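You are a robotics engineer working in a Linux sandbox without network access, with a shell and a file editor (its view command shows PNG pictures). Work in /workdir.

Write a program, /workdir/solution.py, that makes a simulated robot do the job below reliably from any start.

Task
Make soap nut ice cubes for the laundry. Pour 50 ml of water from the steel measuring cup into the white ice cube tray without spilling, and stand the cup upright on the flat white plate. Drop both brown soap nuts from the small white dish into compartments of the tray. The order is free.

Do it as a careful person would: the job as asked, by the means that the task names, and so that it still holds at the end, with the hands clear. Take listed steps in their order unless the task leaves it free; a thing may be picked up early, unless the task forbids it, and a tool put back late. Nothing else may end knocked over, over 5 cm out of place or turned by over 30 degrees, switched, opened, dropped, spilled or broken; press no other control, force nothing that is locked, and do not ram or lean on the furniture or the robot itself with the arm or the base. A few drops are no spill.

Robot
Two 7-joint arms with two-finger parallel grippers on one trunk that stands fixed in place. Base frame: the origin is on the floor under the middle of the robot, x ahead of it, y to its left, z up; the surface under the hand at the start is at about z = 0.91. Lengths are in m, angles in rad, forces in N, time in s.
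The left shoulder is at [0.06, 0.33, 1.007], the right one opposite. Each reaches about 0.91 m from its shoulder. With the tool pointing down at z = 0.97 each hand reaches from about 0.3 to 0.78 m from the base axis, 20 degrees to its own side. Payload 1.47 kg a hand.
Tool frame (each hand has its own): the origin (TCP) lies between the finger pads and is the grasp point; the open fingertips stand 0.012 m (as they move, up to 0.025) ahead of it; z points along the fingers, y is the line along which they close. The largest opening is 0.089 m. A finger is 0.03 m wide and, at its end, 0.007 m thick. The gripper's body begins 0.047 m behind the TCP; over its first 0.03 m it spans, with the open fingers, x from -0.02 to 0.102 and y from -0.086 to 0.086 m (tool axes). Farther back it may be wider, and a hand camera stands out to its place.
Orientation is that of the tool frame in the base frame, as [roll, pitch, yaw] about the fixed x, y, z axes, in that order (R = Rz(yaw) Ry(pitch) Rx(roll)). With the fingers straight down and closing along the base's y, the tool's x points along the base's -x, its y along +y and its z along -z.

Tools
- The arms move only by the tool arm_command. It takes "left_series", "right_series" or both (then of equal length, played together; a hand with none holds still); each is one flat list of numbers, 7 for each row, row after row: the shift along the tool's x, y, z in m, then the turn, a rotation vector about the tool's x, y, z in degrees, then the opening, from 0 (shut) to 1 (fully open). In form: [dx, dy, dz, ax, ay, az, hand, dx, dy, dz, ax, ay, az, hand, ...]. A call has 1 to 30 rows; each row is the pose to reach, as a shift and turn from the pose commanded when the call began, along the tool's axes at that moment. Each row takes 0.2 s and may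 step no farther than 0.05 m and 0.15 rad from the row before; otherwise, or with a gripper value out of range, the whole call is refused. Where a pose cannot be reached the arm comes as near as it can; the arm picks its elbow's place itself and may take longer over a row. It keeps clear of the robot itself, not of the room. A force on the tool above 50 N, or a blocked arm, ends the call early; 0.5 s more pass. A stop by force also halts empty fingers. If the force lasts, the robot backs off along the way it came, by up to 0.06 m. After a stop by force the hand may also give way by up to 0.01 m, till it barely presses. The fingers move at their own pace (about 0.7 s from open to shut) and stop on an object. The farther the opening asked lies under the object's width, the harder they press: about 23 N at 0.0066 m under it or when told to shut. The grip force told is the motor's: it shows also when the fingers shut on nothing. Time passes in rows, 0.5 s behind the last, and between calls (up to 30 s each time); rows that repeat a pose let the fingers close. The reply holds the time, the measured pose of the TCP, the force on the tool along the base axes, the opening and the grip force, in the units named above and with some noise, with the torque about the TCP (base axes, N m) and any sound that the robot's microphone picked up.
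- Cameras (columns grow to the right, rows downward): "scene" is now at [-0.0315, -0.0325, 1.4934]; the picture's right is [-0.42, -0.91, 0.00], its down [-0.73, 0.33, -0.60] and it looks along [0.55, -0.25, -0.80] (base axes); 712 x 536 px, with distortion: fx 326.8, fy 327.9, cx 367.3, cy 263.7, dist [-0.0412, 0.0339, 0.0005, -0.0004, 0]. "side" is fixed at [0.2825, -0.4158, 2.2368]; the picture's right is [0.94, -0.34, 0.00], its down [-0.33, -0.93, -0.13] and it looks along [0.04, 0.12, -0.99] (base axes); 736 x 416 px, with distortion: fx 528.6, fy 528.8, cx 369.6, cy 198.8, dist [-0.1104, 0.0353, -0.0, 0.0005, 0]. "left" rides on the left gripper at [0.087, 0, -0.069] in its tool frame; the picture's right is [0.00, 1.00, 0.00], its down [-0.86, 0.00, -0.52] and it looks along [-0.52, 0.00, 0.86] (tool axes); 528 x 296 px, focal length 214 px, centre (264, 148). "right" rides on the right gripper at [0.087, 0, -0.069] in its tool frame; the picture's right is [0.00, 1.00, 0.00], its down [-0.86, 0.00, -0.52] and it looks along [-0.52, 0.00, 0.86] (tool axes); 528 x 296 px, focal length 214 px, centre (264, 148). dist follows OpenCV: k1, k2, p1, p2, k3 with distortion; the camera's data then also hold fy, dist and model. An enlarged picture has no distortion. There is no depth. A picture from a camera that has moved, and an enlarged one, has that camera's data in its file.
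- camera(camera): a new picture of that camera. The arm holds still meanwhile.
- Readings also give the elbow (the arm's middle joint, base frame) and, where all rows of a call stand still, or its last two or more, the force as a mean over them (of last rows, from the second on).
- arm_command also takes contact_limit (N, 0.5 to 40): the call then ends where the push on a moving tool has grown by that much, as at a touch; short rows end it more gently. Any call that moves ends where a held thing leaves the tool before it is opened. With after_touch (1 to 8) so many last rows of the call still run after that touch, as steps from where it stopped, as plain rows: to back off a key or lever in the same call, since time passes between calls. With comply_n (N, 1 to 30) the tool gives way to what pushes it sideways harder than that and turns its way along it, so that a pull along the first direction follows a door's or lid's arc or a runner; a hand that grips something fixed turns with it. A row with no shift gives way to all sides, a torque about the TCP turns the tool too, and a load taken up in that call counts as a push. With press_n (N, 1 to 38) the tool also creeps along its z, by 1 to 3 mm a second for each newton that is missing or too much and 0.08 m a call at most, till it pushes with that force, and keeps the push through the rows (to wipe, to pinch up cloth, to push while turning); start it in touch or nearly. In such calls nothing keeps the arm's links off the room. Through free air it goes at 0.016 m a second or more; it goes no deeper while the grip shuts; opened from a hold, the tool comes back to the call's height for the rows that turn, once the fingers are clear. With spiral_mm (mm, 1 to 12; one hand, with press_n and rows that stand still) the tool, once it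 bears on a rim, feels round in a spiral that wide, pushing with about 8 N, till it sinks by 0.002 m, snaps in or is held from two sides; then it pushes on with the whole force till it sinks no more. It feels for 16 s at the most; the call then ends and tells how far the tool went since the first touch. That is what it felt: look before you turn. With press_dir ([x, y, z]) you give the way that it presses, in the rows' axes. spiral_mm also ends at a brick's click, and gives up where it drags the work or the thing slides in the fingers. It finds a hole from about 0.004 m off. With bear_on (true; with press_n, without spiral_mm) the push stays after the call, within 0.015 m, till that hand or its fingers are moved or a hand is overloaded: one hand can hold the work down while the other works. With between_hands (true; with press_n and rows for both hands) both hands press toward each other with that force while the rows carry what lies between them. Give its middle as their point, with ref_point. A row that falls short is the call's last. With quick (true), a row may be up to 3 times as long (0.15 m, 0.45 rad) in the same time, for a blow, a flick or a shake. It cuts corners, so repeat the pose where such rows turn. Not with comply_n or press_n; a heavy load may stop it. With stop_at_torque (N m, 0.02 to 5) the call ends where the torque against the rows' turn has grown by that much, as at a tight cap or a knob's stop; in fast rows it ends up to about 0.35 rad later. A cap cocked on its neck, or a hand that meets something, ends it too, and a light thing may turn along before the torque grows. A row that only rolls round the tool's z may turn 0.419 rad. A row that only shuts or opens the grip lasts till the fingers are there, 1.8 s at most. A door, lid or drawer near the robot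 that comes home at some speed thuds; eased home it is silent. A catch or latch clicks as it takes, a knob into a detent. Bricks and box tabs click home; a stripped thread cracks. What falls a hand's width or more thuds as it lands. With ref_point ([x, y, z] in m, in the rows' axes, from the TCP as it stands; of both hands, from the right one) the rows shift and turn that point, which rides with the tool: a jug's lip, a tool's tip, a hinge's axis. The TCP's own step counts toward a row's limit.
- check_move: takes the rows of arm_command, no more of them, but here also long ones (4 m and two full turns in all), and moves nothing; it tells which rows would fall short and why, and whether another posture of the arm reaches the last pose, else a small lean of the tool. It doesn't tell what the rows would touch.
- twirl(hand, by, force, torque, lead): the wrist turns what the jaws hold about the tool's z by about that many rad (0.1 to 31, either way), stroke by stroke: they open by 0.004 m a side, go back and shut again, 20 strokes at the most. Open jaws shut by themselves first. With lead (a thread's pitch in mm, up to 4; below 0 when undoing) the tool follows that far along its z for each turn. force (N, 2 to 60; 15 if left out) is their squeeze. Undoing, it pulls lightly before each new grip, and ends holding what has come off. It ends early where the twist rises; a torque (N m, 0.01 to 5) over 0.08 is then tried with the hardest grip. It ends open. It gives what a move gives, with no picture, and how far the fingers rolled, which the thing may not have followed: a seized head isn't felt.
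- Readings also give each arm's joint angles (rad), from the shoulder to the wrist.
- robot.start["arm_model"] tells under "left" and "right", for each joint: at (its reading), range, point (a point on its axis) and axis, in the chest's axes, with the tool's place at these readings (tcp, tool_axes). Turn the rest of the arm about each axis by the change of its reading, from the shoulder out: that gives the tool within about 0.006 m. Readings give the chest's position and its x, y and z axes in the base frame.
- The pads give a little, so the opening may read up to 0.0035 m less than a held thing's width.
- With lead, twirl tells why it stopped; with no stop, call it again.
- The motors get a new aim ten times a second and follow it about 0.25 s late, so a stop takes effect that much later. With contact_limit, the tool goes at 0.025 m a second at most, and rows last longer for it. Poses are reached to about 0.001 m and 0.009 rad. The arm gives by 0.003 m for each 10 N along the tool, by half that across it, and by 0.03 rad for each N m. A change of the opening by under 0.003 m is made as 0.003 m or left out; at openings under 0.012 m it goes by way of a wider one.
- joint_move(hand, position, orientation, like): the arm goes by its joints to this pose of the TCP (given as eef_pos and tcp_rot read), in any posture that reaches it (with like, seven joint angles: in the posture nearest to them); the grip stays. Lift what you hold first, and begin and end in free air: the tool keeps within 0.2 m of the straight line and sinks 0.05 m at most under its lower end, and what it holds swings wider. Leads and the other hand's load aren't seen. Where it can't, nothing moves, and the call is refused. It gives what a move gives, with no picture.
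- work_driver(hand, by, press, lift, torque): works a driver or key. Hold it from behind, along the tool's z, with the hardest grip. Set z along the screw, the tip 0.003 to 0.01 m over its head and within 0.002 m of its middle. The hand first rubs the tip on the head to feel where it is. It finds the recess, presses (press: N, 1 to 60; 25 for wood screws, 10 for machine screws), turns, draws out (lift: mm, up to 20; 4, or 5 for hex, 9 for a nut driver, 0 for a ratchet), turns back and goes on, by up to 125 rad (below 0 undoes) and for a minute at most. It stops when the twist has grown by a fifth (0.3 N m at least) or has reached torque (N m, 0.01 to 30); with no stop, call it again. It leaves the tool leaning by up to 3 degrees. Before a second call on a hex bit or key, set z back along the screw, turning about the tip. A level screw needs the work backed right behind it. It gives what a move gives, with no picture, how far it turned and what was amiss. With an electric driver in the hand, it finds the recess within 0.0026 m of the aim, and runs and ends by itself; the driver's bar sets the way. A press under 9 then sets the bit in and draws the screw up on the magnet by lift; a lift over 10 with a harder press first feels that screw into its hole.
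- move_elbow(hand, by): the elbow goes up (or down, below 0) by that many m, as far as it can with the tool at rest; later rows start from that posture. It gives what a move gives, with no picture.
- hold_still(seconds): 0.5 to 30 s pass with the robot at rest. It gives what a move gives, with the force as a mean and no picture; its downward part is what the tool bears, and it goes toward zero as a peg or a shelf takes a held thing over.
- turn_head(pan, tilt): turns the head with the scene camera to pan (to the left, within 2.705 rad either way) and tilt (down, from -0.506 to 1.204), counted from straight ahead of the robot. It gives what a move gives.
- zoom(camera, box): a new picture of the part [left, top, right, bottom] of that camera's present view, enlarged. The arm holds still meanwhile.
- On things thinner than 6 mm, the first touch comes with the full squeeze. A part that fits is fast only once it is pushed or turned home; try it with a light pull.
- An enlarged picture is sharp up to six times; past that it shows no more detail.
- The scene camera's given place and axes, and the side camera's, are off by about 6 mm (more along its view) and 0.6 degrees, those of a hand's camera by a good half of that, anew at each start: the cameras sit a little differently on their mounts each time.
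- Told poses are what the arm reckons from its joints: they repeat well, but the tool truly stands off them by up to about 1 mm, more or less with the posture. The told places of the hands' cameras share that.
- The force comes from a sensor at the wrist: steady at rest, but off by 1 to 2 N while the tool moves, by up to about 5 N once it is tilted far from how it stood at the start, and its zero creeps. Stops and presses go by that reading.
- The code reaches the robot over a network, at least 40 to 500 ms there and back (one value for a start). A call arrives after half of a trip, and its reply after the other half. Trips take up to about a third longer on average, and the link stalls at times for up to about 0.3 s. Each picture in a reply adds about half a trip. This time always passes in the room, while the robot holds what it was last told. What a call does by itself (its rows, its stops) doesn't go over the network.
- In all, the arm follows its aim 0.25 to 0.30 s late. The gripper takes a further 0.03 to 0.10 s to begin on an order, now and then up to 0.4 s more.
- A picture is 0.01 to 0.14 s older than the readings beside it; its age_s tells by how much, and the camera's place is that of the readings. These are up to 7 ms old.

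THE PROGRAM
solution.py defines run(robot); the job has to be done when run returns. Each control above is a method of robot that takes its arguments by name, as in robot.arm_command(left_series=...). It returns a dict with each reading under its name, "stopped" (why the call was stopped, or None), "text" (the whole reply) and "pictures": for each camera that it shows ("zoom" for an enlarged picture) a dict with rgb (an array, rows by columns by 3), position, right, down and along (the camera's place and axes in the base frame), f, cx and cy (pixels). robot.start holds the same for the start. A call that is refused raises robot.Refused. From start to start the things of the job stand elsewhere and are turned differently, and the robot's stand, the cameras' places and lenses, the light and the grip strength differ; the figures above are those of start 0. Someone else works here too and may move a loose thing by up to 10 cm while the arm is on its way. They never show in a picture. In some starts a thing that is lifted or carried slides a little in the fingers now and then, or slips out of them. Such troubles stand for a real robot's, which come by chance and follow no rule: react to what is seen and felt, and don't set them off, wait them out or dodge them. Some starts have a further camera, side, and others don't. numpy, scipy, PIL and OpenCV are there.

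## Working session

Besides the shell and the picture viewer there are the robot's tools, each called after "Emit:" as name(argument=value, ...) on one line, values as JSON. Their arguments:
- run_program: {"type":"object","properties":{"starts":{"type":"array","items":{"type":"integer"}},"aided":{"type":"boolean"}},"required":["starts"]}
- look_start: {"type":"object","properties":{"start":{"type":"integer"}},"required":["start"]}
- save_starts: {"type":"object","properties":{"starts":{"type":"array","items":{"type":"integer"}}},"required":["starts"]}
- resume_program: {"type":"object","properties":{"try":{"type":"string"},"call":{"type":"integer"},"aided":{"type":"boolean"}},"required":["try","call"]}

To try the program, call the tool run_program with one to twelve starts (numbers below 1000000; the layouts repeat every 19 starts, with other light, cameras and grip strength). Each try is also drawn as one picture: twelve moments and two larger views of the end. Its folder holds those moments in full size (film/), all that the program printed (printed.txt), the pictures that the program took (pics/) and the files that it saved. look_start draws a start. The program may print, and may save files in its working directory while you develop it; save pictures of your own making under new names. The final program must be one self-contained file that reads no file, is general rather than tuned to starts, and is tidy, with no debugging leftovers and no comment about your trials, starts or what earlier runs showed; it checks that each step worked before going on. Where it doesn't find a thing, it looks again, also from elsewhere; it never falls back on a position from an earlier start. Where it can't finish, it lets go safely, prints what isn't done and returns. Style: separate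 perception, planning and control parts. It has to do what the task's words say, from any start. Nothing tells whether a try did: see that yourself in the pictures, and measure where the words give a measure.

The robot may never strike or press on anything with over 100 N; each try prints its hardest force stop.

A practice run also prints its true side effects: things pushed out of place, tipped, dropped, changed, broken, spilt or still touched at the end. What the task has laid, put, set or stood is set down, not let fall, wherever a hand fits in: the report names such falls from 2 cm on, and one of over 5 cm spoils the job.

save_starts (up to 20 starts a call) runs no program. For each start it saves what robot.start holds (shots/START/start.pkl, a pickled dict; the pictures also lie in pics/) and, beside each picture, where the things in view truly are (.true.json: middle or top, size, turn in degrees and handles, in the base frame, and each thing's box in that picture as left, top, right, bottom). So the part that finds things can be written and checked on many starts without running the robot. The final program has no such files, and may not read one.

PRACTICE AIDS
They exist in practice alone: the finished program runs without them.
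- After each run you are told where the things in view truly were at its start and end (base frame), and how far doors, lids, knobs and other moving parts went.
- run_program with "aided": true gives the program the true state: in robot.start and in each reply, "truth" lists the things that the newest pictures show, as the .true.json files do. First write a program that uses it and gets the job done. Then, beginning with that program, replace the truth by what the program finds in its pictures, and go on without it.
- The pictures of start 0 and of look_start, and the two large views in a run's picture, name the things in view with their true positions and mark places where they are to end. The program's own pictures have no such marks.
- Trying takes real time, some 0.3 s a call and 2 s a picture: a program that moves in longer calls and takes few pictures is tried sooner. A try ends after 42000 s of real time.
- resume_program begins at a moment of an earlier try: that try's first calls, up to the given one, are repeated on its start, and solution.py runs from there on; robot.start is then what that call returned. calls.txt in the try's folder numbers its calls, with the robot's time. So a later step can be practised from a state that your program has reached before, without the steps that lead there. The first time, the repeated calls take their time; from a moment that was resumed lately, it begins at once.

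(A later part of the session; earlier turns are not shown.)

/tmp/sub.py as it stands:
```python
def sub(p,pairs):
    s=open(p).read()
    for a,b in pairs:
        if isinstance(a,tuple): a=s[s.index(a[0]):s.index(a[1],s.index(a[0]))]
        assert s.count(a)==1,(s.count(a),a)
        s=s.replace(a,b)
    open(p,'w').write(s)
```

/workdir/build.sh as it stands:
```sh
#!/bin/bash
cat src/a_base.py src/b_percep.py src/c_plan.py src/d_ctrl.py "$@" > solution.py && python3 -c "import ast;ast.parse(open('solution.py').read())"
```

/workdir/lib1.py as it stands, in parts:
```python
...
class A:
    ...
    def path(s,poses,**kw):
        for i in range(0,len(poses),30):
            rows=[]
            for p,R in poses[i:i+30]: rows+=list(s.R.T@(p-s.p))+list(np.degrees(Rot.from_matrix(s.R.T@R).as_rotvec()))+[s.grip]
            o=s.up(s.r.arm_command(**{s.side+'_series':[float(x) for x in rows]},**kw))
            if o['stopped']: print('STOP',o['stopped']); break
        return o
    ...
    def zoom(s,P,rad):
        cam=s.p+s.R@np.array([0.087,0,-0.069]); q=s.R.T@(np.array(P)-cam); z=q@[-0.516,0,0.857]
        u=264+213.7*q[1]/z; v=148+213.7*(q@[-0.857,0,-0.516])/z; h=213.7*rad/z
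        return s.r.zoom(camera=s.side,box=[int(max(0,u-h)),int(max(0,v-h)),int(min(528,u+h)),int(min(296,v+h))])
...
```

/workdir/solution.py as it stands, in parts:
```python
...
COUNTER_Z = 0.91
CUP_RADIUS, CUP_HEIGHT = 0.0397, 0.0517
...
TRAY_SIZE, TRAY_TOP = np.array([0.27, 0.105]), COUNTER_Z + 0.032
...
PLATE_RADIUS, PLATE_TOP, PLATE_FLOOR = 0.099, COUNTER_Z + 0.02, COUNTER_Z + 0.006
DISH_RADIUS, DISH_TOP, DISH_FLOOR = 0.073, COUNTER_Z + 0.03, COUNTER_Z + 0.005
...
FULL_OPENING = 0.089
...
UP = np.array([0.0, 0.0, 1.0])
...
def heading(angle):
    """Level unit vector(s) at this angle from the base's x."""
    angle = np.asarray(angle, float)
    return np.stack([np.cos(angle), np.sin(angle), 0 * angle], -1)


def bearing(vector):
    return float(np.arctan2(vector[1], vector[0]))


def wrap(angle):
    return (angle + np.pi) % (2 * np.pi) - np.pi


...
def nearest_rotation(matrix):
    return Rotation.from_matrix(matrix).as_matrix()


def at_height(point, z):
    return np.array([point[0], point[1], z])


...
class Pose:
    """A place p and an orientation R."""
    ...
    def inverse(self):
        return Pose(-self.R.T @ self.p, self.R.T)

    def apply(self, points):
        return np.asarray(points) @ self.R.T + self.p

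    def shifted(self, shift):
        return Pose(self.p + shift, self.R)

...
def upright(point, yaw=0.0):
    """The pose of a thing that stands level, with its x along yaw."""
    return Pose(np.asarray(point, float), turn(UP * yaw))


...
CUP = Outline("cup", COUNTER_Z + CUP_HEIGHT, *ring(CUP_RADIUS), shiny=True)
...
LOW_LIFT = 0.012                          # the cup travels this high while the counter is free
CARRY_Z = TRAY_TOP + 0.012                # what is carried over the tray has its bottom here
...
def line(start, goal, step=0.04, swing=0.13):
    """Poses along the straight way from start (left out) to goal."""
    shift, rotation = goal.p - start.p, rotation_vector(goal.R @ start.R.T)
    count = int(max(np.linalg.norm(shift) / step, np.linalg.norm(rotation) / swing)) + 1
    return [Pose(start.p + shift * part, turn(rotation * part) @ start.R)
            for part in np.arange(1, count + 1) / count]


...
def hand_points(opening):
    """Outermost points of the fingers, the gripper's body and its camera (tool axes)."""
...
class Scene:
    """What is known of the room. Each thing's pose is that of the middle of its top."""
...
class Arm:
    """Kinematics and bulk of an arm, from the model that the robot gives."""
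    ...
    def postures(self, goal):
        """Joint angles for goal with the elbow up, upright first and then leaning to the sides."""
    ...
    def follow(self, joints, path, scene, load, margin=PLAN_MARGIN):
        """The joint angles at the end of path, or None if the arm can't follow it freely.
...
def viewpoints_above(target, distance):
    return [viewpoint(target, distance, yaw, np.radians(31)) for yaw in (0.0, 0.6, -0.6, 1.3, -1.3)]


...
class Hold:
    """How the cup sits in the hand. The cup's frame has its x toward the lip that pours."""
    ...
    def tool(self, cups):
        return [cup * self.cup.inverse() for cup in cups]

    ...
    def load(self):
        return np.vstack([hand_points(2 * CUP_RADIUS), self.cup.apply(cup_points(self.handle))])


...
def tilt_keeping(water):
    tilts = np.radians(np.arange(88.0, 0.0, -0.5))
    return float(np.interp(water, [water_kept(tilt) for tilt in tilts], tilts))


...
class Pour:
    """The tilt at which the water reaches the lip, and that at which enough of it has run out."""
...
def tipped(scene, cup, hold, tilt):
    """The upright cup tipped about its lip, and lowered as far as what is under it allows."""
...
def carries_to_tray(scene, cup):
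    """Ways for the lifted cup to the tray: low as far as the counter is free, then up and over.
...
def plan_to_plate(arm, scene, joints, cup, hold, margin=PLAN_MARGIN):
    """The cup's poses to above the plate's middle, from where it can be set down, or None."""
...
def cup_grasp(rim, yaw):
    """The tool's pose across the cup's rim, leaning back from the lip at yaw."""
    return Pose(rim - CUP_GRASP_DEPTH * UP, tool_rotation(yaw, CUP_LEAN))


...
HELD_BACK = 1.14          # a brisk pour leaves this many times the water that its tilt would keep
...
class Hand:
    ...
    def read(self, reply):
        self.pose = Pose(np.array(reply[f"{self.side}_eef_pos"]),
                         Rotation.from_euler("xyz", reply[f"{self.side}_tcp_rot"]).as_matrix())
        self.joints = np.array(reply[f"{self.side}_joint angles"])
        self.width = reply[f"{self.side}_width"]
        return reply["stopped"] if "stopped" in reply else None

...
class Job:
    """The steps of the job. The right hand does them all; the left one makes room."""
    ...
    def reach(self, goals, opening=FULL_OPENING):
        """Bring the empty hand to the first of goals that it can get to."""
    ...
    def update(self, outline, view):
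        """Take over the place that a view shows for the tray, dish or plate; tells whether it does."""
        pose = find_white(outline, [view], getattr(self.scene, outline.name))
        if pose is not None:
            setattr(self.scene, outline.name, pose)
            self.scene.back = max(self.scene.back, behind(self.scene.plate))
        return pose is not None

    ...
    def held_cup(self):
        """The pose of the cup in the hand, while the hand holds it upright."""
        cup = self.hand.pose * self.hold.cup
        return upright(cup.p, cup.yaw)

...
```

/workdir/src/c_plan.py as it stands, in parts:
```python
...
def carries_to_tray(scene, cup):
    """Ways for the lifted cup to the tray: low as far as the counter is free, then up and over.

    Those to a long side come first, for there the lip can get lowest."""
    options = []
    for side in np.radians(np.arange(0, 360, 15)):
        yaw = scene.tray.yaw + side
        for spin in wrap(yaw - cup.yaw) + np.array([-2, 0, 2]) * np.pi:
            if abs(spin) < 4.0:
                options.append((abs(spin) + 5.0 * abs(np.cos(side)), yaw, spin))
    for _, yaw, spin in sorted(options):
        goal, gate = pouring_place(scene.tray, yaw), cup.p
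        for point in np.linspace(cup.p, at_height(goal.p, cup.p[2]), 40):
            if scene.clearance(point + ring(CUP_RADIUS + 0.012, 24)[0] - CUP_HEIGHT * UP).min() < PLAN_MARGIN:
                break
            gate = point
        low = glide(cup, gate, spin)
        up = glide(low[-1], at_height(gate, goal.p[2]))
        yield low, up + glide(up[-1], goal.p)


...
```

View /workdir/runs/035_start1085/film.png

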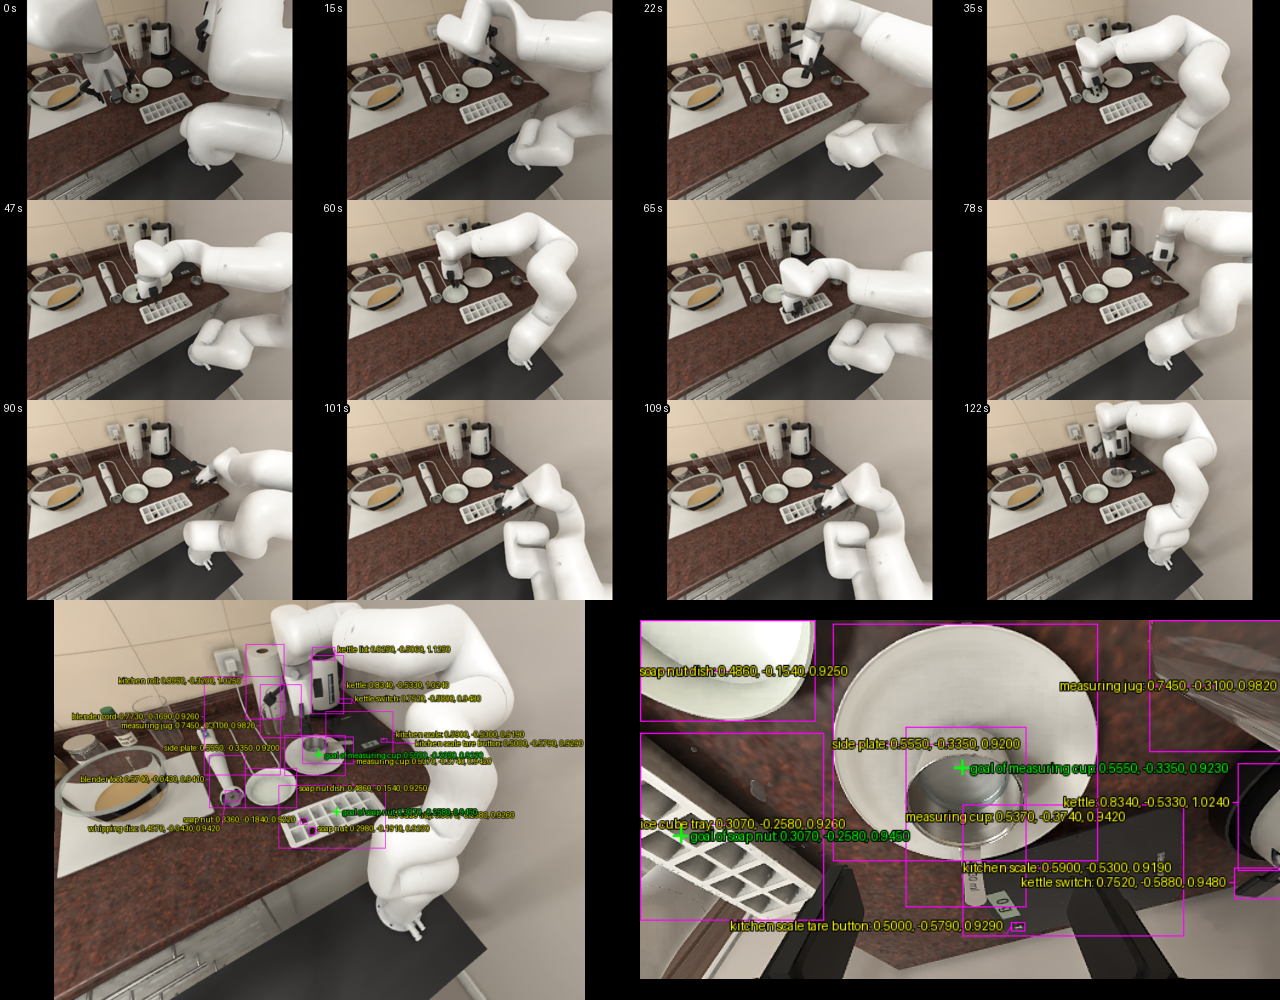

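View /workdir/v/ends_035.png

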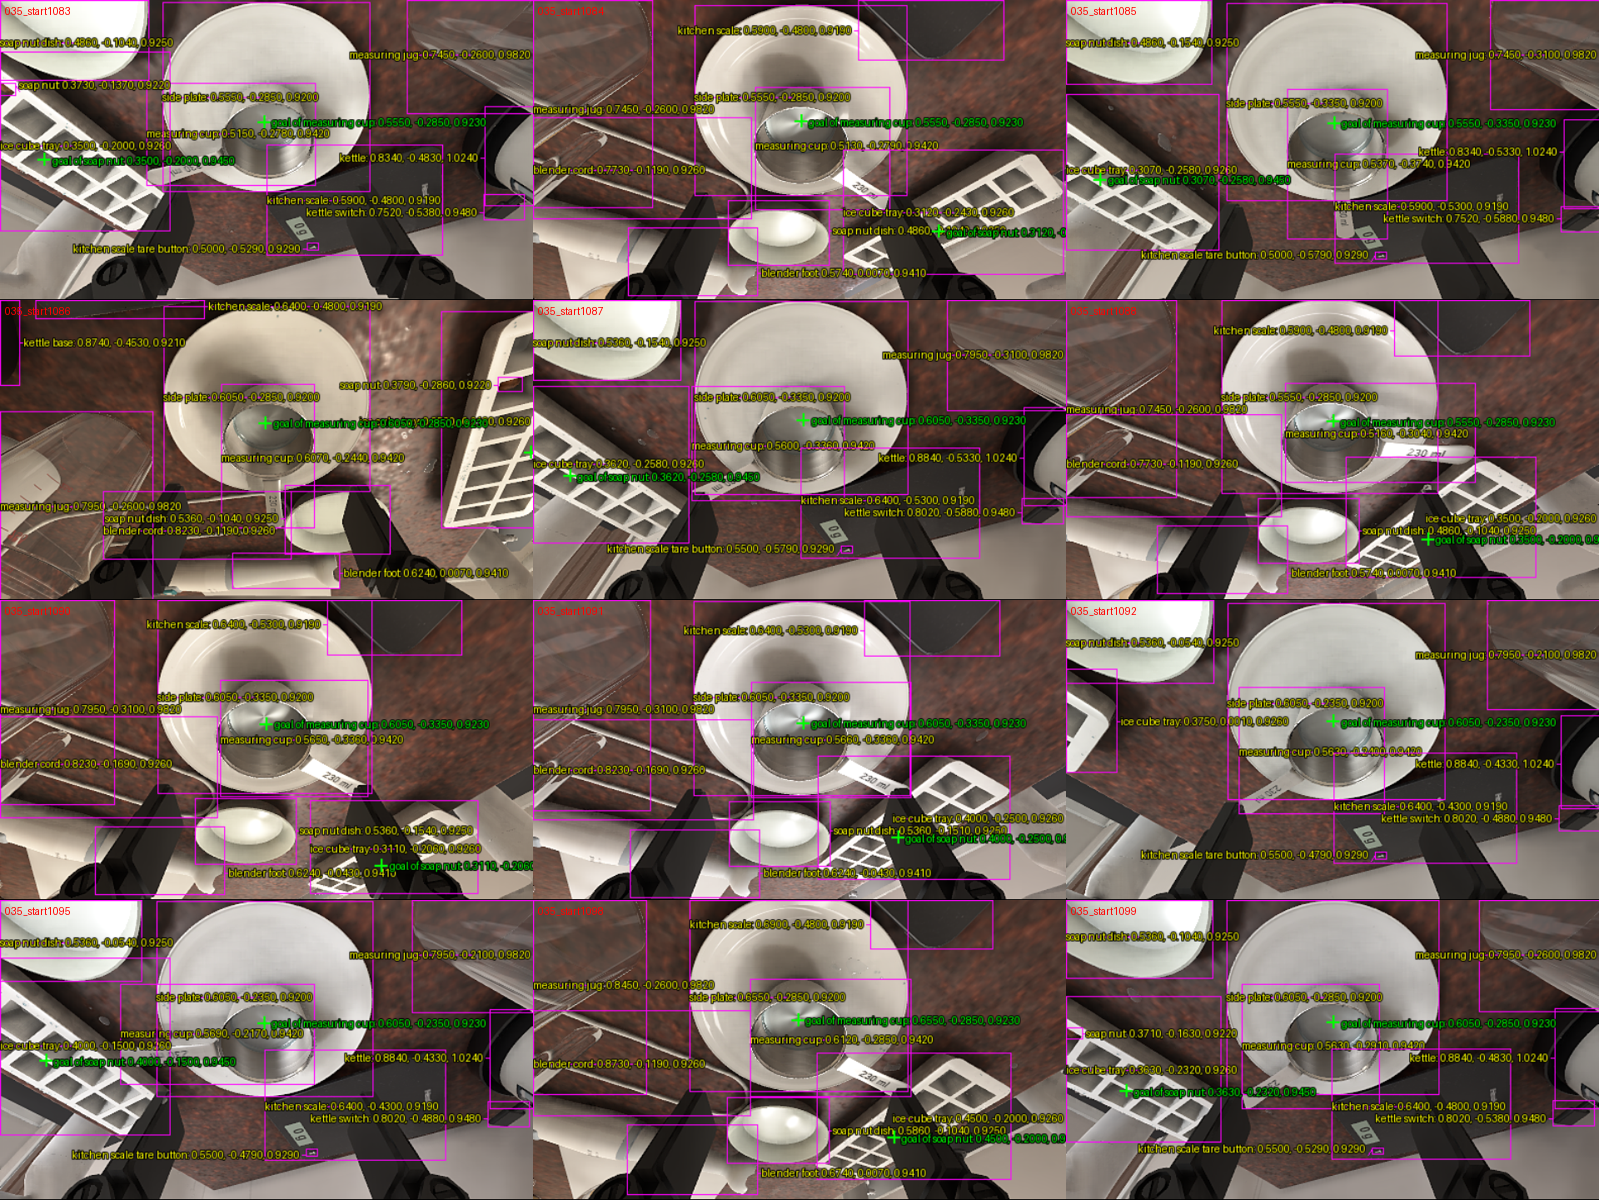

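```bash
cd /workdir && cat mont.py | head -20; python mont.py v/p1085.png 3 1.0 runs/035_start1085/pics/{083_right,084_zoom,089_zoom,093_right,094_zoom,101_right}.png; cat runs/035_start1085/pics/089_zoom.json | head -c 900; cat > /tmp/pourgeo.py <<'EOF'
import sys, glob, json, os, numpy as np
sys.path.insert(0,'/workdir')
from solution import *
for d in sorted(glob.glob('/workdir/runs/03[125]_start*')):
    best=None
    for f in sorted(glob.glob(d+'/pics/*_zoom.json')):
        j=json.load(open(f)); 
        # the enlarged view looks at the cup; the camera's right is the tool's y
        al=np.array(j['along']); 
        if best is None or al[2]<best[1][2]: pass
        r=np.array(j['right']); dn=np.array(j['down'])
        if best is None or dn[2]>best[3][2]: best=(f,al,r,dn,np.array(j['position']))
    print(os.path.basename(d), os.path.basename(best[0]), 'lipyaw %.0f'%np.degrees(wrap(bearing(best[2])+np.pi/2)), np.round(best[4],3), np.round(best[1],2))
EOF
python /tmp/pourgeo.py
```

```text
import sys
from PIL import Image,ImageDraw
out=sys.argv[1]; cols=int(sys.argv[2]); sc=float(sys.argv[3]); fs=sys.argv[4:]
ims=[Image.open(f).convert('RGB') for f in fs]
ims=[i.resize((int(i.width*sc),int(i.height*sc)),Image.LANCZOS) for i in ims]
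w=max(i.width for i in ims);h=max(i.height for i in ims)
W=Image.new('RGB',(w*cols,h*((len(ims)+cols-1)//cols)))
for k,(i,f) in enumerate(zip(ims,fs)):
    ImageDraw.Draw(i).text((3,3),'/'.join(f.split('/')[-3:]),fill=(0,255,0))
    W.paste(i,(w*(k%cols),h*(k//cols)))
W.save(out)
{"position": [0.3323, -0.237, 1.0291], "right": [0.651, -0.759, 0.0019], "down": [-0.4524, -0.3859, 0.804], "along": [-0.6096, -0.5243, -0.5946], "f": 397.8, "cx": 259.3, "cy": 20.5, "age_s": 0.022}031_start1064 103_zoom.json lipyaw 15 [ 0.397 -0.186  0.995] [-0.88 -0.24 -0.41]
031_start1065 083_zoom.json lipyaw -8 [ 0.365 -0.25   0.993] [-0.91  0.13 -0.4 ]
031_start1066 087_zoom.json lipyaw 40 [ 0.338 -0.233  1.002] [-0.71 -0.59 -0.39]
031_start1067 112_zoom.json lipyaw -143 [ 0.314 -0.25   0.999] [ 0.73  0.55 -0.41]
031_start1068 096_zoom.json lipyaw 0 [ 0.411 -0.256  0.997] [-0.91 -0.01 -0.41]
031_start1069 084_zoom.json lipyaw -0 [ 0.398 -0.2    1.014] [-0.84  0.01 -0.55]
032_start1070 095_zoom.json lipyaw 2 [ 0.42  -0.209  1.009] [-0.86 -0.03 -0.51]
032_start1071 102_zoom.json lipyaw -1 [ 0.361 -0.208  1.001] [-0.88  0.02 -0.47]
032_start1072 104_zoom.json lipyaw 0 [ 0.445 -0.251  1.017] [-0.81 -0.   -0.58]
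032_start1073 092_zoom.json lipyaw 9 [0.421 0.01  1.011] [-0.83 -0.13 -0.55]
032_start1074 108_zoom.json lipyaw 7 [ 0.424 -0.202  1.006] [-0.86 -0.11 -0.5 ]
032_start1075 080_zoom.json lipyaw -33 [ 0.333 -0.254  1.021] [-0.69  0.45 -0.57]
032_start1076 110_zoom.json lipyaw 16 [ 0.447 -0.137  1.   ] [-0.86 -0.24 -0.46]
032_start1078 082_zoom.json lipyaw -15 [ 0.384 -0.262  0.993] [-0.89  0.24 -0.4 ]
032_start1079 087_zoom.json lipyaw 0 [ 0.496 -0.201  1.018] [-0.82 -0.   -0.58]
032_start1080 106_zoom.json lipyaw 8 [ 0.407 -0.225  1.016] [-0.81 -0.11 -0.57]
032_start1081 101_zoom.json lipyaw 6 [ 0.402 -0.256  0.998] [-0.9  -0.1  -0.43]
032_start1082 091_zoom.json lipyaw -24 [ 0.39  -0.131  0.994] [-0.84  0.38 -0.39]
035_start1083 099_zoom.json lipyaw 16 [ 0.396 -0.187  1.013] [-0.8  -0.23 -0.55]
035_start1084 085_zoom.json lipyaw -8 [ 0.363 -0.249  1.001] [-0.88  0.12 -0.47]
035_start1085 089_zoom.json lipyaw 41 [ 0.332 -0.237  1.029] [-0.61 -0.52 -0.59]
035_start1086 113_zoom.json lipyaw -142 [ 0.316 -0.246  1.014] [ 0.68  0.52 -0.52]
035_start1087 103_zoom.json lipyaw 1 [ 0.405 -0.258  1.016] [-0.81 -0.   -0.58]
035_start1088 081_zoom.json lipyaw 0 [ 0.396 -0.198  1.001] [-0.89 -0.01 -0.46]
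035_start1090 101_zoom.json lipyaw -1 [ 0.356 -0.205  1.016] [-0.82  0.01 -0.57]
035_start1091 103_zoom.json lipyaw -0 [ 0.453 -0.248  1.002] [-0.89  0.   -0.46]
035_start1092 089_zoom.json lipyaw 9 [0.418 0.007 1.016] [-0.81 -0.12 -0.58]
035_start1095 106_zoom.json lipyaw -0 [ 0.452 -0.149  1.006] [-0.86  0.01 -0.51]
035_start1098 109_zoom.json lipyaw -0 [ 0.496 -0.202  1.01 ] [-0.84  0.01 -0.54]
035_start1099 108_zoom.json lipyaw 8 [ 0.414 -0.224  1.004] [-0.87 -0.12 -0.48]
```

View /workdir/v/p1085.png

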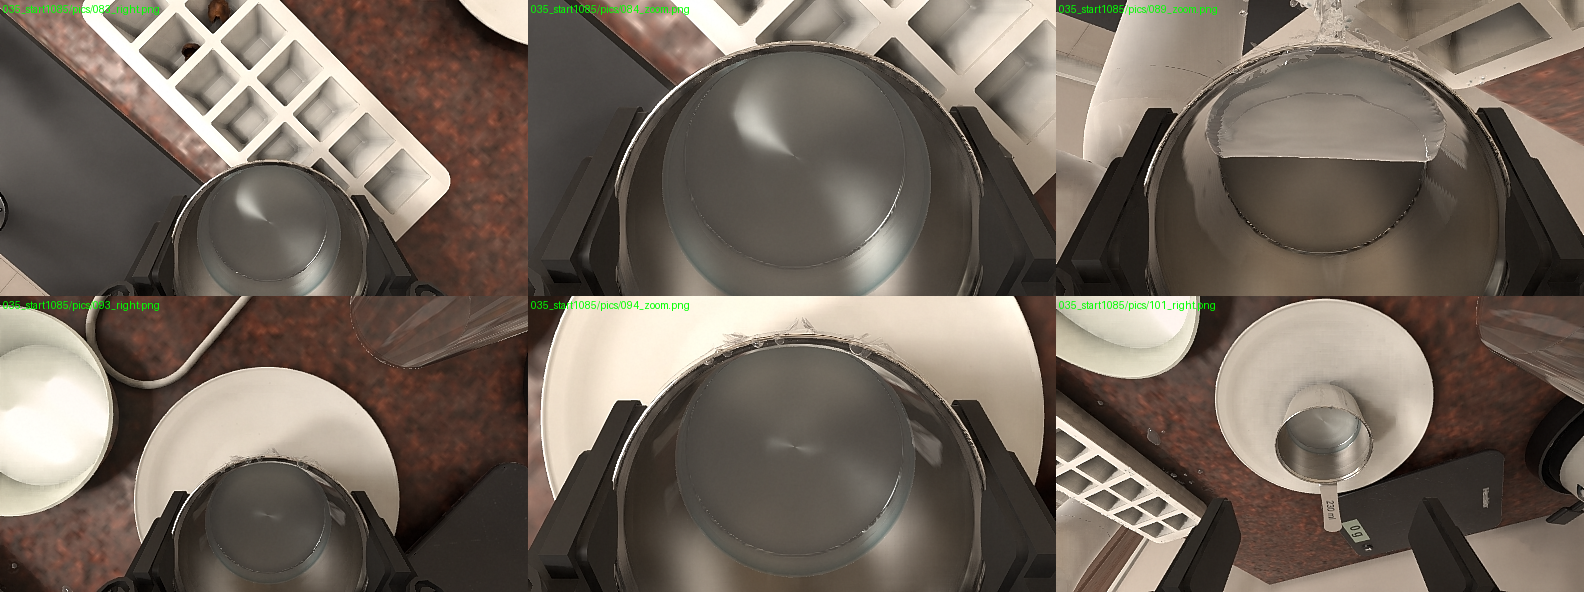

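```bash
cd /workdir && cat > /tmp/endp.py <<'EOF'
import sys, pickle, glob, numpy as np
sys.path.insert(0,'/workdir')
import solution as M
from solution import *
st = pickle.load(open('/workdir/shots/0/start.pkl','rb'))
chest = Pose(np.array(st["chest position"]), nearest_rotation(np.transpose(st["chest axes"])))
arm = Arm(st["arm_model"]["right"], chest)
def place(tray, yaw):
    s=abs(np.sin(yaw-tray.yaw))
    if s<0.3:
        axis=heading(tray.yaw)*np.sign(np.cos(yaw-tray.yaw))
        return upright(at_height(tray.p-0.105*axis-heading(yaw)*CUP_RADIUS, CARRY_Z+CUP_HEIGHT), yaw)
    return old(tray,yaw)
old=M.pouring_place; M.pouring_place=place
for name,(cx,cy,cyaw),(tx,ty,tyaw),(px,py) in (('L2',(0.349,-0.546,-128),(0.307,-0.258,86),(0.555,-0.335)),('L3',(0.35,-0.50,135),(0.353,-0.219,-82),(0.605,-0.285)),('L11',(0.303,-0.449,171),(0.299,-0.233,-93),(0.555,-0.335))):
    c=np.array([cx,cy,CUP.top])-0.0435*heading(np.radians(cyaw))*(name!='L3')
    sc=Scene(py-0.327, px-0.33, px+0.114, upright([tx,ty,TRAY_TOP],np.radians(tyaw)), upright([px-0.069,py+0.181,DISH_TOP]), upright([px,py,PLATE_TOP]), None)
    cup=upright(c,np.radians(cyaw)+np.pi); grasp=cup_grasp(cup.p,cup.yaw); hold=Hold(grasp.inverse()*cup,np.pi)
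    pour=Pour(tilt_keeping(160),tilt_keeping(110/HELD_BACK))
    print(name,'end tilt',np.degrees(pour.end).round())
    lifted=cup.shifted(LOW_LIFT*UP)
    for q in arm.postures(grasp.shifted(0.15*UP)):
        q=arm.follow(q,line(grasp.shifted(0.15*UP),grasp.shifted(LOW_LIFT*UP)),sc.emptied,hand_points(FULL_OPENING))
        if q is None: continue
        res=[]
        for low,high in carries_to_tray(sc,lifted):
            there=arm.follow(q,hold.tool(low+high),sc,hold.load)
            if there is None: continue
            strokes=pour.strokes(sc,high[-1],hold)
            p=arm.follow(there,hold.tool(sum(strokes,[])),sc.emptied,hold.load)
            if p is not None and plan_to_plate(arm,sc,p,high[-1],hold):
                lip=[(s.apply([CUP_RADIUS,0,0])[2]-TRAY_TOP)*1000 for s in (strokes[0][-1],strokes[1][-1])]
                res.append((round(np.degrees(wrap(high[-1].yaw-sc.tray.yaw))),round(lip[0]),round(lip[1])))
        print('  ',np.round(q,1),res)
    for side in (90,75,60,45,15,0):
        pl=place(sc.tray,sc.tray.yaw-np.radians(side) if tyaw>0 else sc.tray.yaw+np.radians(side))
        print('   side',side,[round((tipped(sc,pl,hold,t).apply([CUP_RADIUS,0,0])[2]-TRAY_TOP)*1000) for t in (pour.onset,pour.end)],end='')
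    print()
EOF
python /tmp/endp.py
```

```text
L2 end tilt 35.0
   [-0.8 -0.3  0.   2.4  0.6  1.2 -2. ] [(-45, 56, 45), (-30, 56, 45), (105, 56, 41), (-15, 56, 45), (0, 56, 45), (15, 56, 45), (120, 56, 45), (135, 56, 45), (-165, 56, 45), (150, 56, 45), (-180, 56, 45), (165, 56, 45)]
   [-1.5 -0.4  0.6  2.4  0.7  1.3 -2.1] [(-45, 56, 45), (-30, 56, 45), (-15, 56, 45), (0, 56, 45), (15, 56, 45)]
   [-0.2 -0.4 -0.6  2.4  0.4  1.1 -1.8] [(-45, 56, 45), (-30, 56, 45), (105, 56, 41), (-15, 56, 45), (-135, 56, 45), (0, 56, 45), (15, 56, 45), (120, 56, 45), (-150, 56, 45), (135, 56, 45), (-165, 56, 45), (150, 56, 45), (-180, 56, 45), (165, 56, 45)]
   side 90 [54, 38]   side 75 [54, 41]   side 60 [54, 45]   side 45 [54, 45]   side 15 [54, 45]   side 0 [54, 45]
L3 end tilt 35.0
   [-0.5 -0.8  0.   2.9 -0.3  0.6  0.5] [(90, 56, 38), (105, 56, 41), (45, 56, 45), (120, 56, 45), (30, 56, 45), (15, 56, 45), (-30, 56, 45), (0, 56, 45), (-15, 56, 45)]
   [-1.1 -1.   0.7  2.9  0.8  0.7 -0.2] [(-90, 56, 38), (105, 56, 41), (-75, 56, 41), (-105, 56, 41), (120, 56, 45), (-60, 56, 45), (-45, 56, 45), (15, 56, 45), (135, 56, 45), (-30, 56, 45), (0, 56, 45), (-15, 56, 45), (150, 56, 45), (165, 56, 45)]
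   side 90 [54, 38]   side 75 [54, 41]   side 60 [54, 45]   side 45 [54, 45]   side 15 [54, 45]   side 0 [54, 45]
L11 end tilt 35.0
   [-0.5 -1.   0.   3.   0.3  0.7 -0.5] [(-90, 56, 38), (-75, 56, 41), (45, 56, 45), (135, 56, 45), (-105, 56, 41), (-60, 56, 45), (-120, 56, 45), (30, 56, 45), (150, 56, 45), (-45, 56, 45), (-135, 56, 45), (15, 56, 45), (-120, 56, 45), (165, 56, 45), (-30, 56, 45), (0, 56, 45), (-150, 56, 45), (-15, 56, 45), (-180, 56, 45), (-165, 56, 45)]
   [-1.7 -1.5  0.8  2.9  1.3  1.6 -1.3] [(165, 56, 45), (-180, 56, 45), (-165, 56, 45)]
   [ 0.2 -1.3 -0.8  2.9 -0.9  0.9  0.3] [(75, 56, 41), (60, 56, 45), (45, 56, 45), (30, 56, 45), (15, 56, 45), (-30, 56, 45), (0, 56, 45), (-15, 56, 45)]
   side 90 [54, 38]   side 75 [54, 41]   side 60 [54, 45]   side 45 [54, 45]   side 15 [54, 45]   side 0 [54, 45]
```

```bash
cd /workdir && cat > src/z_map.py <<'EOF'


def map_drops(job):
    """dev: overhead pictures round the tray"""
    import pickle
    out = []
    t = job.scene.tray
    for spot in ((0.06, 0.0), (0.0, -0.07), (0.0, 0.07)):
        try:
            job.reach(viewpoints_above(at_height(t.p + [*spot, 0], COUNTER_Z), 0.27))
            reply = job.robot.zoom(camera="right", box=[110, 0, 418, 173])
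        except Exception as e:
            print("map", e)
EOF
cat sol_034.py src/z_map.py > solution.py && cat >> solution.py <<'EOF'


def run(robot):
    if "right" not in robot.start.get("pictures", {}): robot.start["pictures"] = robot.camera(camera="right")["pictures"]
    robot.start.update({k: v for k, v in robot.hold_still(seconds=0.5).items() if k != "pictures"})
    job = Job(robot)
    job.scene = Scene(wall=-0.662, front=0.22, back=0.555+0.114, tray=upright([0.307,-0.258,TRAY_TOP],np.radians(86)), dish=upright([0.486,-0.154,DISH_TOP]),
       plate=upright([0.555,-0.335,PLATE_TOP]), cup=upright([0.555,-0.335,PLATE_FLOOR+CUP_HEIGHT],np.radians(-114)))
    map_drops(job)
EOF
python -c "import solution"
```

```text
(no output)
```

Emit:
resume_program(try="035_start1085", call=81)

```text
start 1085: the program ran to its end; ended at 129 s after 8 calls; force stops 0; side effects: spilled 6 ml or g; something was spilt; picture: runs/036_start1085/film.png
truly, at the start (base frame, m): measuring cup middle [0.349, -0.546, 0.936], turned -128.0 degrees; ice cube tray middle [0.307, -0.258, 0.926], turned 86.0 degrees; side plate middle [0.555, -0.335, 0.92], turned -90.0 degrees; soap nut middle [0.474, -0.161, 0.923], turned -107.0 degrees; soap nut middle [0.517, -0.175, 0.924], turned 157.0 degrees; whipping disc middle [0.497, -0.043, 0.942], turned to -0.0 degrees (shut 0.0, open 360.0); soap nut dish middle [0.486, -0.154, 0.925], turned -89.0 degrees; blender foot middle [0.574, -0.043, 0.941], turned -90.0 degrees; kitchen scale tare button middle [0.5, -0.579, 0.929], slid to -0.0 (shut 0.0, open 0.002); glass bowl middle [0.635, 0.2, 0.97], turned -90.0 degrees
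truly, at the end (base frame, m): measuring cup middle [0.537, -0.374, 0.942], turned -114.0 degrees; ice cube tray middle [0.307, -0.258, 0.926], turned 86.0 degrees; side plate middle [0.555, -0.335, 0.92], turned -90.0 degrees; soap nut middle [0.336, -0.184, 0.922], turned 123.0 degrees; soap nut middle [0.298, -0.191, 0.923], turned 148.0 degrees; soap nut dish middle [0.486, -0.154, 0.925], turned -89.0 degrees; whipping disc middle [0.497, -0.043, 0.942], turned to -0.0 degrees (shut 0.0, open 360.0); blender foot middle [0.574, -0.043, 0.941], turned -90.0 degrees; paper towel middle [0.605, 0.534, 0.914], its own corners [[0.485, 0.634, 0.91], [0.497, 0.423, 0.914], [0.722, 0.434, 0.911], [0.709, 0.653, 0.91]], 96% lying open
truly, parts that move: whipping disc turns from 0 (shut) to 360 (open) degrees: -0 at the start, -0 to -0 on the way, -0 at the end; kitchen scale tare button slides from 0 (shut) to 2 (open) mm: -0 at the start, -0 to -0 on the way, -0 at the end; blender high speed button slides from 0 (shut) to 3 (open) mm: -0 at the start, -0 to -0 on the way, -0 at the end; blender low speed button slides from 0 (shut) to 3 (open) mm: -0 at the start, -0 to -0 on the way, -0 at the end; kettle switch turns from 0 (shut) to 14 (open) degrees: 0 at the start, 0 to 0 on the way, 0 at the end; kettle lid turns from 0 (shut) to 82 (open) degrees: -0 at the start, -0 to -0 on the way, -0 at the end
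```

```bash
cd /workdir && cp sol_034.py solution.py && ls runs/036_start1085/pics; python mont.py v/m1085.png 2 1.5 runs/036_start1085/pics/*zoom.png
```

```text
101_right.json
101_right.png
105_zoom.json
105_zoom.png
107_zoom.json
107_zoom.png
110_zoom.json
110_zoom.png
```

View /workdir/v/m1085.png

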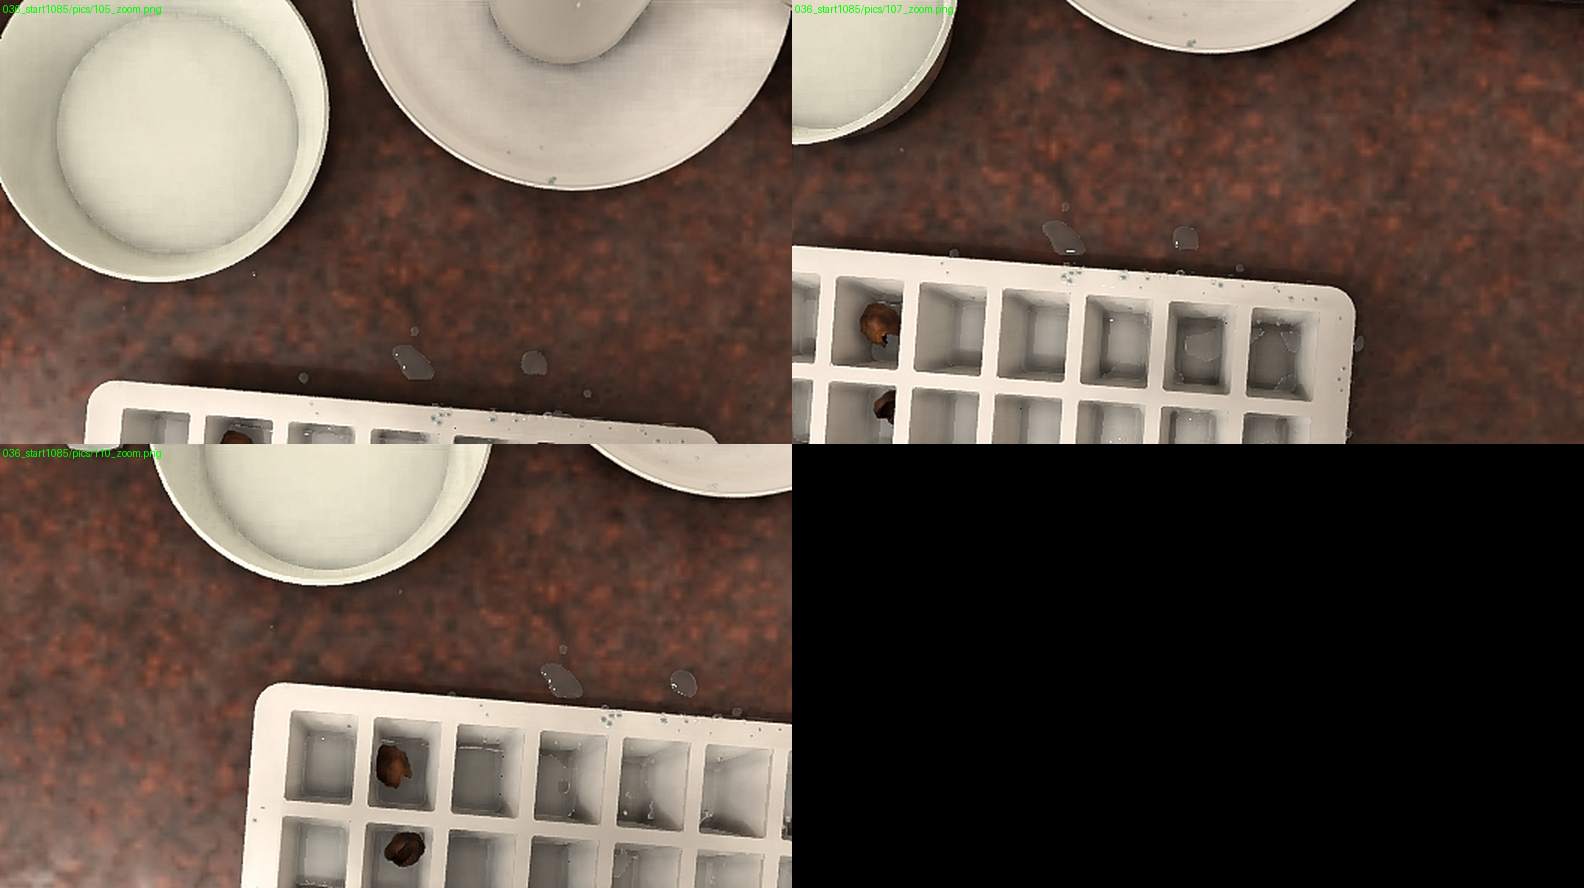

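```bash
cd /workdir && cp -r src src_v3 && cat > /tmp/ed.py <<'EOF'
exec(open('/tmp/sub.py').read())
sub('/workdir/src/c_plan.py', [
('''    Those to a long side come first, for there the lip can get lowest."""
''', '''    Those that meet a long side squarely come first, for there the lip can get lowest."""
'''),
('''        yaw = scene.tray.yaw + side
''', '''        yaw, slant = scene.tray.yaw + side, abs(np.cos(side))
'''),
('''options.append((abs(spin) + 5.0 * abs(np.cos(side)), yaw, spin))''',
 '''options.append((abs(spin) + (5.0 if slant < 0.6 else 10.0) * slant, yaw, spin))''')])
EOF
python /tmp/ed.py && ./build.sh && diff sol_034.py solution.py; cp solution.py sol_037.py; cat src/z_map.py >> solution.py; cat >> solution.py <<'EOF'


_J = []
_in = Job.__init__
def _i(self, robot):
    _in(self, robot); _J.append(self)
Job.__init__ = _i
_tip = Job.tip_cup
def _t(self, pour):
    print("fill %.0f side %.0f" % (self.water, np.degrees(wrap(self.held_cup.yaw - self.scene.tray.yaw))))
    _tip(self, pour)
Job.tip_cup = _t
_run = run
def run(robot):
    _run(robot)
    map_drops(_J[0])
EOF
python -c "import solution"
```

```text
988c988
<     Those to a long side come first, for there the lip can get lowest."""
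---
>     Those that meet a long side squarely come first, for there the lip can get lowest."""
991c991
<         yaw = scene.tray.yaw + side
---
>         yaw, slant = scene.tray.yaw + side, abs(np.cos(side))
994c994
<                 options.append((abs(spin) + 5.0 * abs(np.cos(side)), yaw, spin))
---
>                 options.append((abs(spin) + (5.0 if slant < 0.6 else 10.0) * slant, yaw, spin))
```

Emit:
run_program(starts=[1085,1104,1123,1142], aided=true)

```text
start 1085: the program ran to its end; ended at 142 s after 92 calls; force stops 0; side effects: none; picture: runs/037_start1085/film.png
truly, at the start (base frame, m): measuring cup middle [0.349, -0.546, 0.936], turned -128.0 degrees; ice cube tray middle [0.307, -0.258, 0.926], turned 86.0 degrees; side plate middle [0.555, -0.335, 0.92], turned -90.0 degrees; soap nut middle [0.474, -0.161, 0.923], turned -107.0 degrees; soap nut middle [0.517, -0.175, 0.924], turned 157.0 degrees; whipping disc middle [0.497, -0.043, 0.942], turned to -0.0 degrees (shut 0.0, open 360.0); soap nut dish middle [0.486, -0.154, 0.925], turned -89.0 degrees; blender foot middle [0.574, -0.043, 0.941], turned -90.0 degrees; kitchen scale tare button middle [0.5, -0.579, 0.929], slid to -0.0 (shut 0.0, open 0.002); glass bowl middle [0.635, 0.2, 0.97], turned -90.0 degrees
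truly, at the end (base frame, m): measuring cup middle [0.55, -0.294, 0.942], turned 96.0 degrees; ice cube tray middle [0.307, -0.258, 0.926], turned 86.0 degrees; side plate middle [0.555, -0.335, 0.92], turned -90.0 degrees; soap nut middle [0.339, -0.189, 0.922], turned -72.0 degrees; soap nut middle [0.293, -0.182, 0.922], turned -4.0 degrees; soap nut dish middle [0.486, -0.154, 0.925], turned -89.0 degrees; whipping disc middle [0.497, -0.043, 0.942], turned to -0.0 degrees (shut 0.0, open 360.0); blender foot middle [0.574, -0.043, 0.941], turned -90.0 degrees; paper towel middle [0.605, 0.534, 0.914], its own corners [[0.485, 0.634, 0.91], [0.497, 0.423, 0.914], [0.722, 0.434, 0.911], [0.709, 0.653, 0.91]], 96% lying open
truly, parts that move: whipping disc turns from 0 (shut) to 360 (open) degrees: -0 at the start, -0 to -0 on the way, -0 at the end; kitchen scale tare button slides from 0 (shut) to 2 (open) mm: -0 at the start, -0 to -0 on the way, -0 at the end; blender high speed button slides from 0 (shut) to 3 (open) mm: -0 at the start, -0 to -0 on the way, -0 at the end; blender low speed button slides from 0 (shut) to 3 (open) mm: -0 at the start, -0 to -0 on the way, -0 at the end; kettle switch turns from 0 (shut) to 14 (open) degrees: 0 at the start, 0 to 0 on the way, 0 at the end; kettle lid turns from 0 (shut) to 82 (open) degrees: -0 at the start, -0 to -0 on the way, -0 at the end
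fill 100 side 120
Soap nuts in the tray: 2. Water poured: about 51 ml.

start 1104: the program ran to its end; ended at 164 s after 92 calls; force stops 0; side effects: none; picture: runs/037_start1104/film.png
truly, at the start (base frame, m): measuring cup middle [0.349, -0.546, 0.936], turned -128.0 degrees; ice cube tray middle [0.307, -0.258, 0.926], turned 86.0 degrees; side plate middle [0.555, -0.335, 0.92], turned -90.0 degrees; soap nut middle [0.474, -0.161, 0.923], turned -107.0 degrees; soap nut middle [0.517, -0.175, 0.924], turned 157.0 degrees; whipping disc middle [0.497, -0.043, 0.942], turned to -0.0 degrees (shut 0.0, open 360.0); soap nut dish middle [0.486, -0.154, 0.925], turned -89.0 degrees; blender foot middle [0.574, -0.043, 0.941], turned -90.0 degrees; kitchen scale tare button middle [0.5, -0.579, 0.929], slid to -0.0 (shut 0.0, open 0.002); kitchen scale middle [0.59, -0.53, 0.919], turned -94.0 degrees; glass bowl middle [0.635, 0.2, 0.97], turned -90.0 degrees
truly, at the end (base frame, m): measuring cup middle [0.552, -0.295, 0.942], turned 96.0 degrees; ice cube tray middle [0.307, -0.258, 0.926], turned 86.0 degrees; side plate middle [0.555, -0.335, 0.92], turned -90.0 degrees; soap nut middle [0.327, -0.184, 0.922], turned -107.0 degrees; soap nut middle [0.295, -0.184, 0.921], turned -53.0 degrees; soap nut dish middle [0.486, -0.154, 0.925], turned -89.0 degrees; whipping disc middle [0.497, -0.043, 0.942], turned to -0.0 degrees (shut 0.0, open 360.0); blender foot middle [0.574, -0.043, 0.941], turned -90.0 degrees; paper towel middle [0.605, 0.534, 0.914], its own corners [[0.485, 0.634, 0.91], [0.497, 0.423, 0.914], [0.722, 0.434, 0.911], [0.709, 0.653, 0.91]], 96% lying open
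truly, parts that move: whipping disc turns from 0 (shut) to 360 (open) degrees: -0 at the start, -0 to -0 on the way, -0 at the end; kitchen scale tare button slides from 0 (shut) to 2 (open) mm: -0 at the start, -0 to -0 on the way, -0 at the end; blender high speed button slides from 0 (shut) to 3 (open) mm: -0 at the start, -0 to -0 on the way, -0 at the end; blender low speed button slides from 0 (shut) to 3 (open) mm: -0 at the start, -0 to -0 on the way, -0 at the end; kettle switch turns from 0 (shut) to 14 (open) degrees: 0 at the start, 0 to 0 on the way, 0 at the end; kettle lid turns from 0 (shut) to 82 (open) degrees: -0 at the start, -0 to -0 on the way, -0 at the end
fill 96 side 119
Soap nuts in the tray: 2. Water poured: about 51 ml.

start 1123: the program ran to its end; ended at 126 s after 86 calls; force stops 0; side effects: none; picture: runs/037_start1123/film.png
truly, at the start (base frame, m): measuring cup middle [0.349, -0.546, 0.936], turned -128.0 degrees; ice cube tray middle [0.307, -0.258, 0.926], turned 86.0 degrees; side plate middle [0.555, -0.335, 0.92], turned -90.0 degrees; soap nut middle [0.475, -0.162, 0.923], turned -115.0 degrees; soap nut middle [0.518, -0.175, 0.924], turned 156.0 degrees; whipping disc middle [0.497, -0.043, 0.942], turned to -0.0 degrees (shut 0.0, open 360.0); soap nut dish middle [0.486, -0.154, 0.925], turned -89.0 degrees; blender foot middle [0.574, -0.043, 0.941], turned -90.0 degrees; kitchen scale tare button middle [0.5, -0.579, 0.929], slid to -0.0 (shut 0.0, open 0.002); kitchen scale middle [0.59, -0.53, 0.919], turned -94.0 degrees; glass bowl middle [0.635, 0.2, 0.97], turned -90.0 degrees
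truly, at the end (base frame, m): measuring cup middle [0.537, -0.297, 0.942], turned 112.0 degrees; ice cube tray middle [0.307, -0.258, 0.926], turned 86.0 degrees; side plate middle [0.555, -0.335, 0.92], turned -90.0 degrees; soap nut middle [0.326, -0.191, 0.922], turned -97.0 degrees; soap nut middle [0.287, -0.182, 0.923], turned -149.0 degrees; soap nut dish middle [0.486, -0.154, 0.925], turned -89.0 degrees; whipping disc middle [0.497, -0.043, 0.942], turned to -0.0 degrees (shut 0.0, open 360.0); blender foot middle [0.574, -0.043, 0.941], turned -90.0 degrees; paper towel middle [0.605, 0.534, 0.914], its own corners [[0.485, 0.634, 0.91], [0.497, 0.423, 0.914], [0.722, 0.434, 0.911], [0.709, 0.653, 0.91]], 96% lying open
truly, parts that move: whipping disc turns from 0 (shut) to 360 (open) degrees: -0 at the start, -0 to -0 on the way, -0 at the end; kitchen scale tare button slides from 0 (shut) to 2 (open) mm: -0 at the start, -0 to -0 on the way, -0 at the end; blender high speed button slides from 0 (shut) to 3 (open) mm: -0 at the start, -0 to -0 on the way, -0 at the end; blender low speed button slides from 0 (shut) to 3 (open) mm: -0 at the start, -0 to -0 on the way, -0 at the end; kettle switch turns from 0 (shut) to 14 (open) degrees: 0 at the start, 0 to 0 on the way, 0 at the end; kettle lid turns from 0 (shut) to 82 (open) degrees: -0 at the start, -0 to -0 on the way, -0 at the end
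fill 101 side 90
Soap nuts in the tray: 2. Water poured: about 51 ml.

start 1142: the program ran to its end; ended at 224 s after 130 calls; force stops 0; side effects: none; picture: runs/037_start1142/film.png
truly, at the start (base frame, m): measuring cup middle [0.349, -0.546, 0.936], turned -128.0 degrees; ice cube tray middle [0.307, -0.258, 0.926], turned 86.0 degrees; side plate middle [0.555, -0.335, 0.92], turned -90.0 degrees; soap nut middle [0.474, -0.161, 0.923], turned -107.0 degrees; soap nut middle [0.517, -0.175, 0.924], turned 157.0 degrees; whipping disc middle [0.497, -0.043, 0.942], turned to -0.0 degrees (shut 0.0, open 360.0); soap nut dish middle [0.486, -0.154, 0.925], turned -89.0 degrees; blender foot middle [0.574, -0.043, 0.941], turned -90.0 degrees; glass bowl middle [0.635, 0.2, 0.97], turned -90.0 degrees
truly, at the end (base frame, m): measuring cup middle [0.514, -0.33, 0.942], turned 175.0 degrees; ice cube tray middle [0.307, -0.258, 0.926], turned 86.0 degrees; side plate middle [0.555, -0.335, 0.92], turned -90.0 degrees; soap nut middle [0.329, -0.185, 0.922], turned -140.0 degrees; soap nut middle [0.292, -0.181, 0.921], turned -116.0 degrees; soap nut dish middle [0.486, -0.154, 0.925], turned -89.0 degrees; whipping disc middle [0.497, -0.043, 0.942], turned to -0.0 degrees (shut 0.0, open 360.0); blender foot middle [0.574, -0.043, 0.941], turned -90.0 degrees; paper towel middle [0.605, 0.534, 0.914], its own corners [[0.485, 0.634, 0.91], [0.497, 0.423, 0.914], [0.722, 0.434, 0.911], [0.709, 0.653, 0.91]], 96% lying open
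truly, parts that move: whipping disc turns from 0 (shut) to 360 (open) degrees: -0 at the start, -0 to -0 on the way, -0 at the end; kitchen scale tare button slides from 0 (shut) to 2 (open) mm: -0 at the start, -0 to -0 on the way, -0 at the end; blender high speed button slides from 0 (shut) to 3 (open) mm: -0 at the start, -0 to -0 on the way, -0 at the end; blender low speed button slides from 0 (shut) to 3 (open) mm: -0 at the start, -0 to -0 on the way, -0 at the end; kettle switch turns from 0 (shut) to 14 (open) degrees: 0 at the start, 0 to 0 on the way, 0 at the end; kettle lid turns from 0 (shut) to 82 (open) degrees: -0 at the start, -0 to -0 on the way, -0 at the end
fill 77 side -90
Soap nuts in the tray: 2. Water poured: about 53 ml.
```

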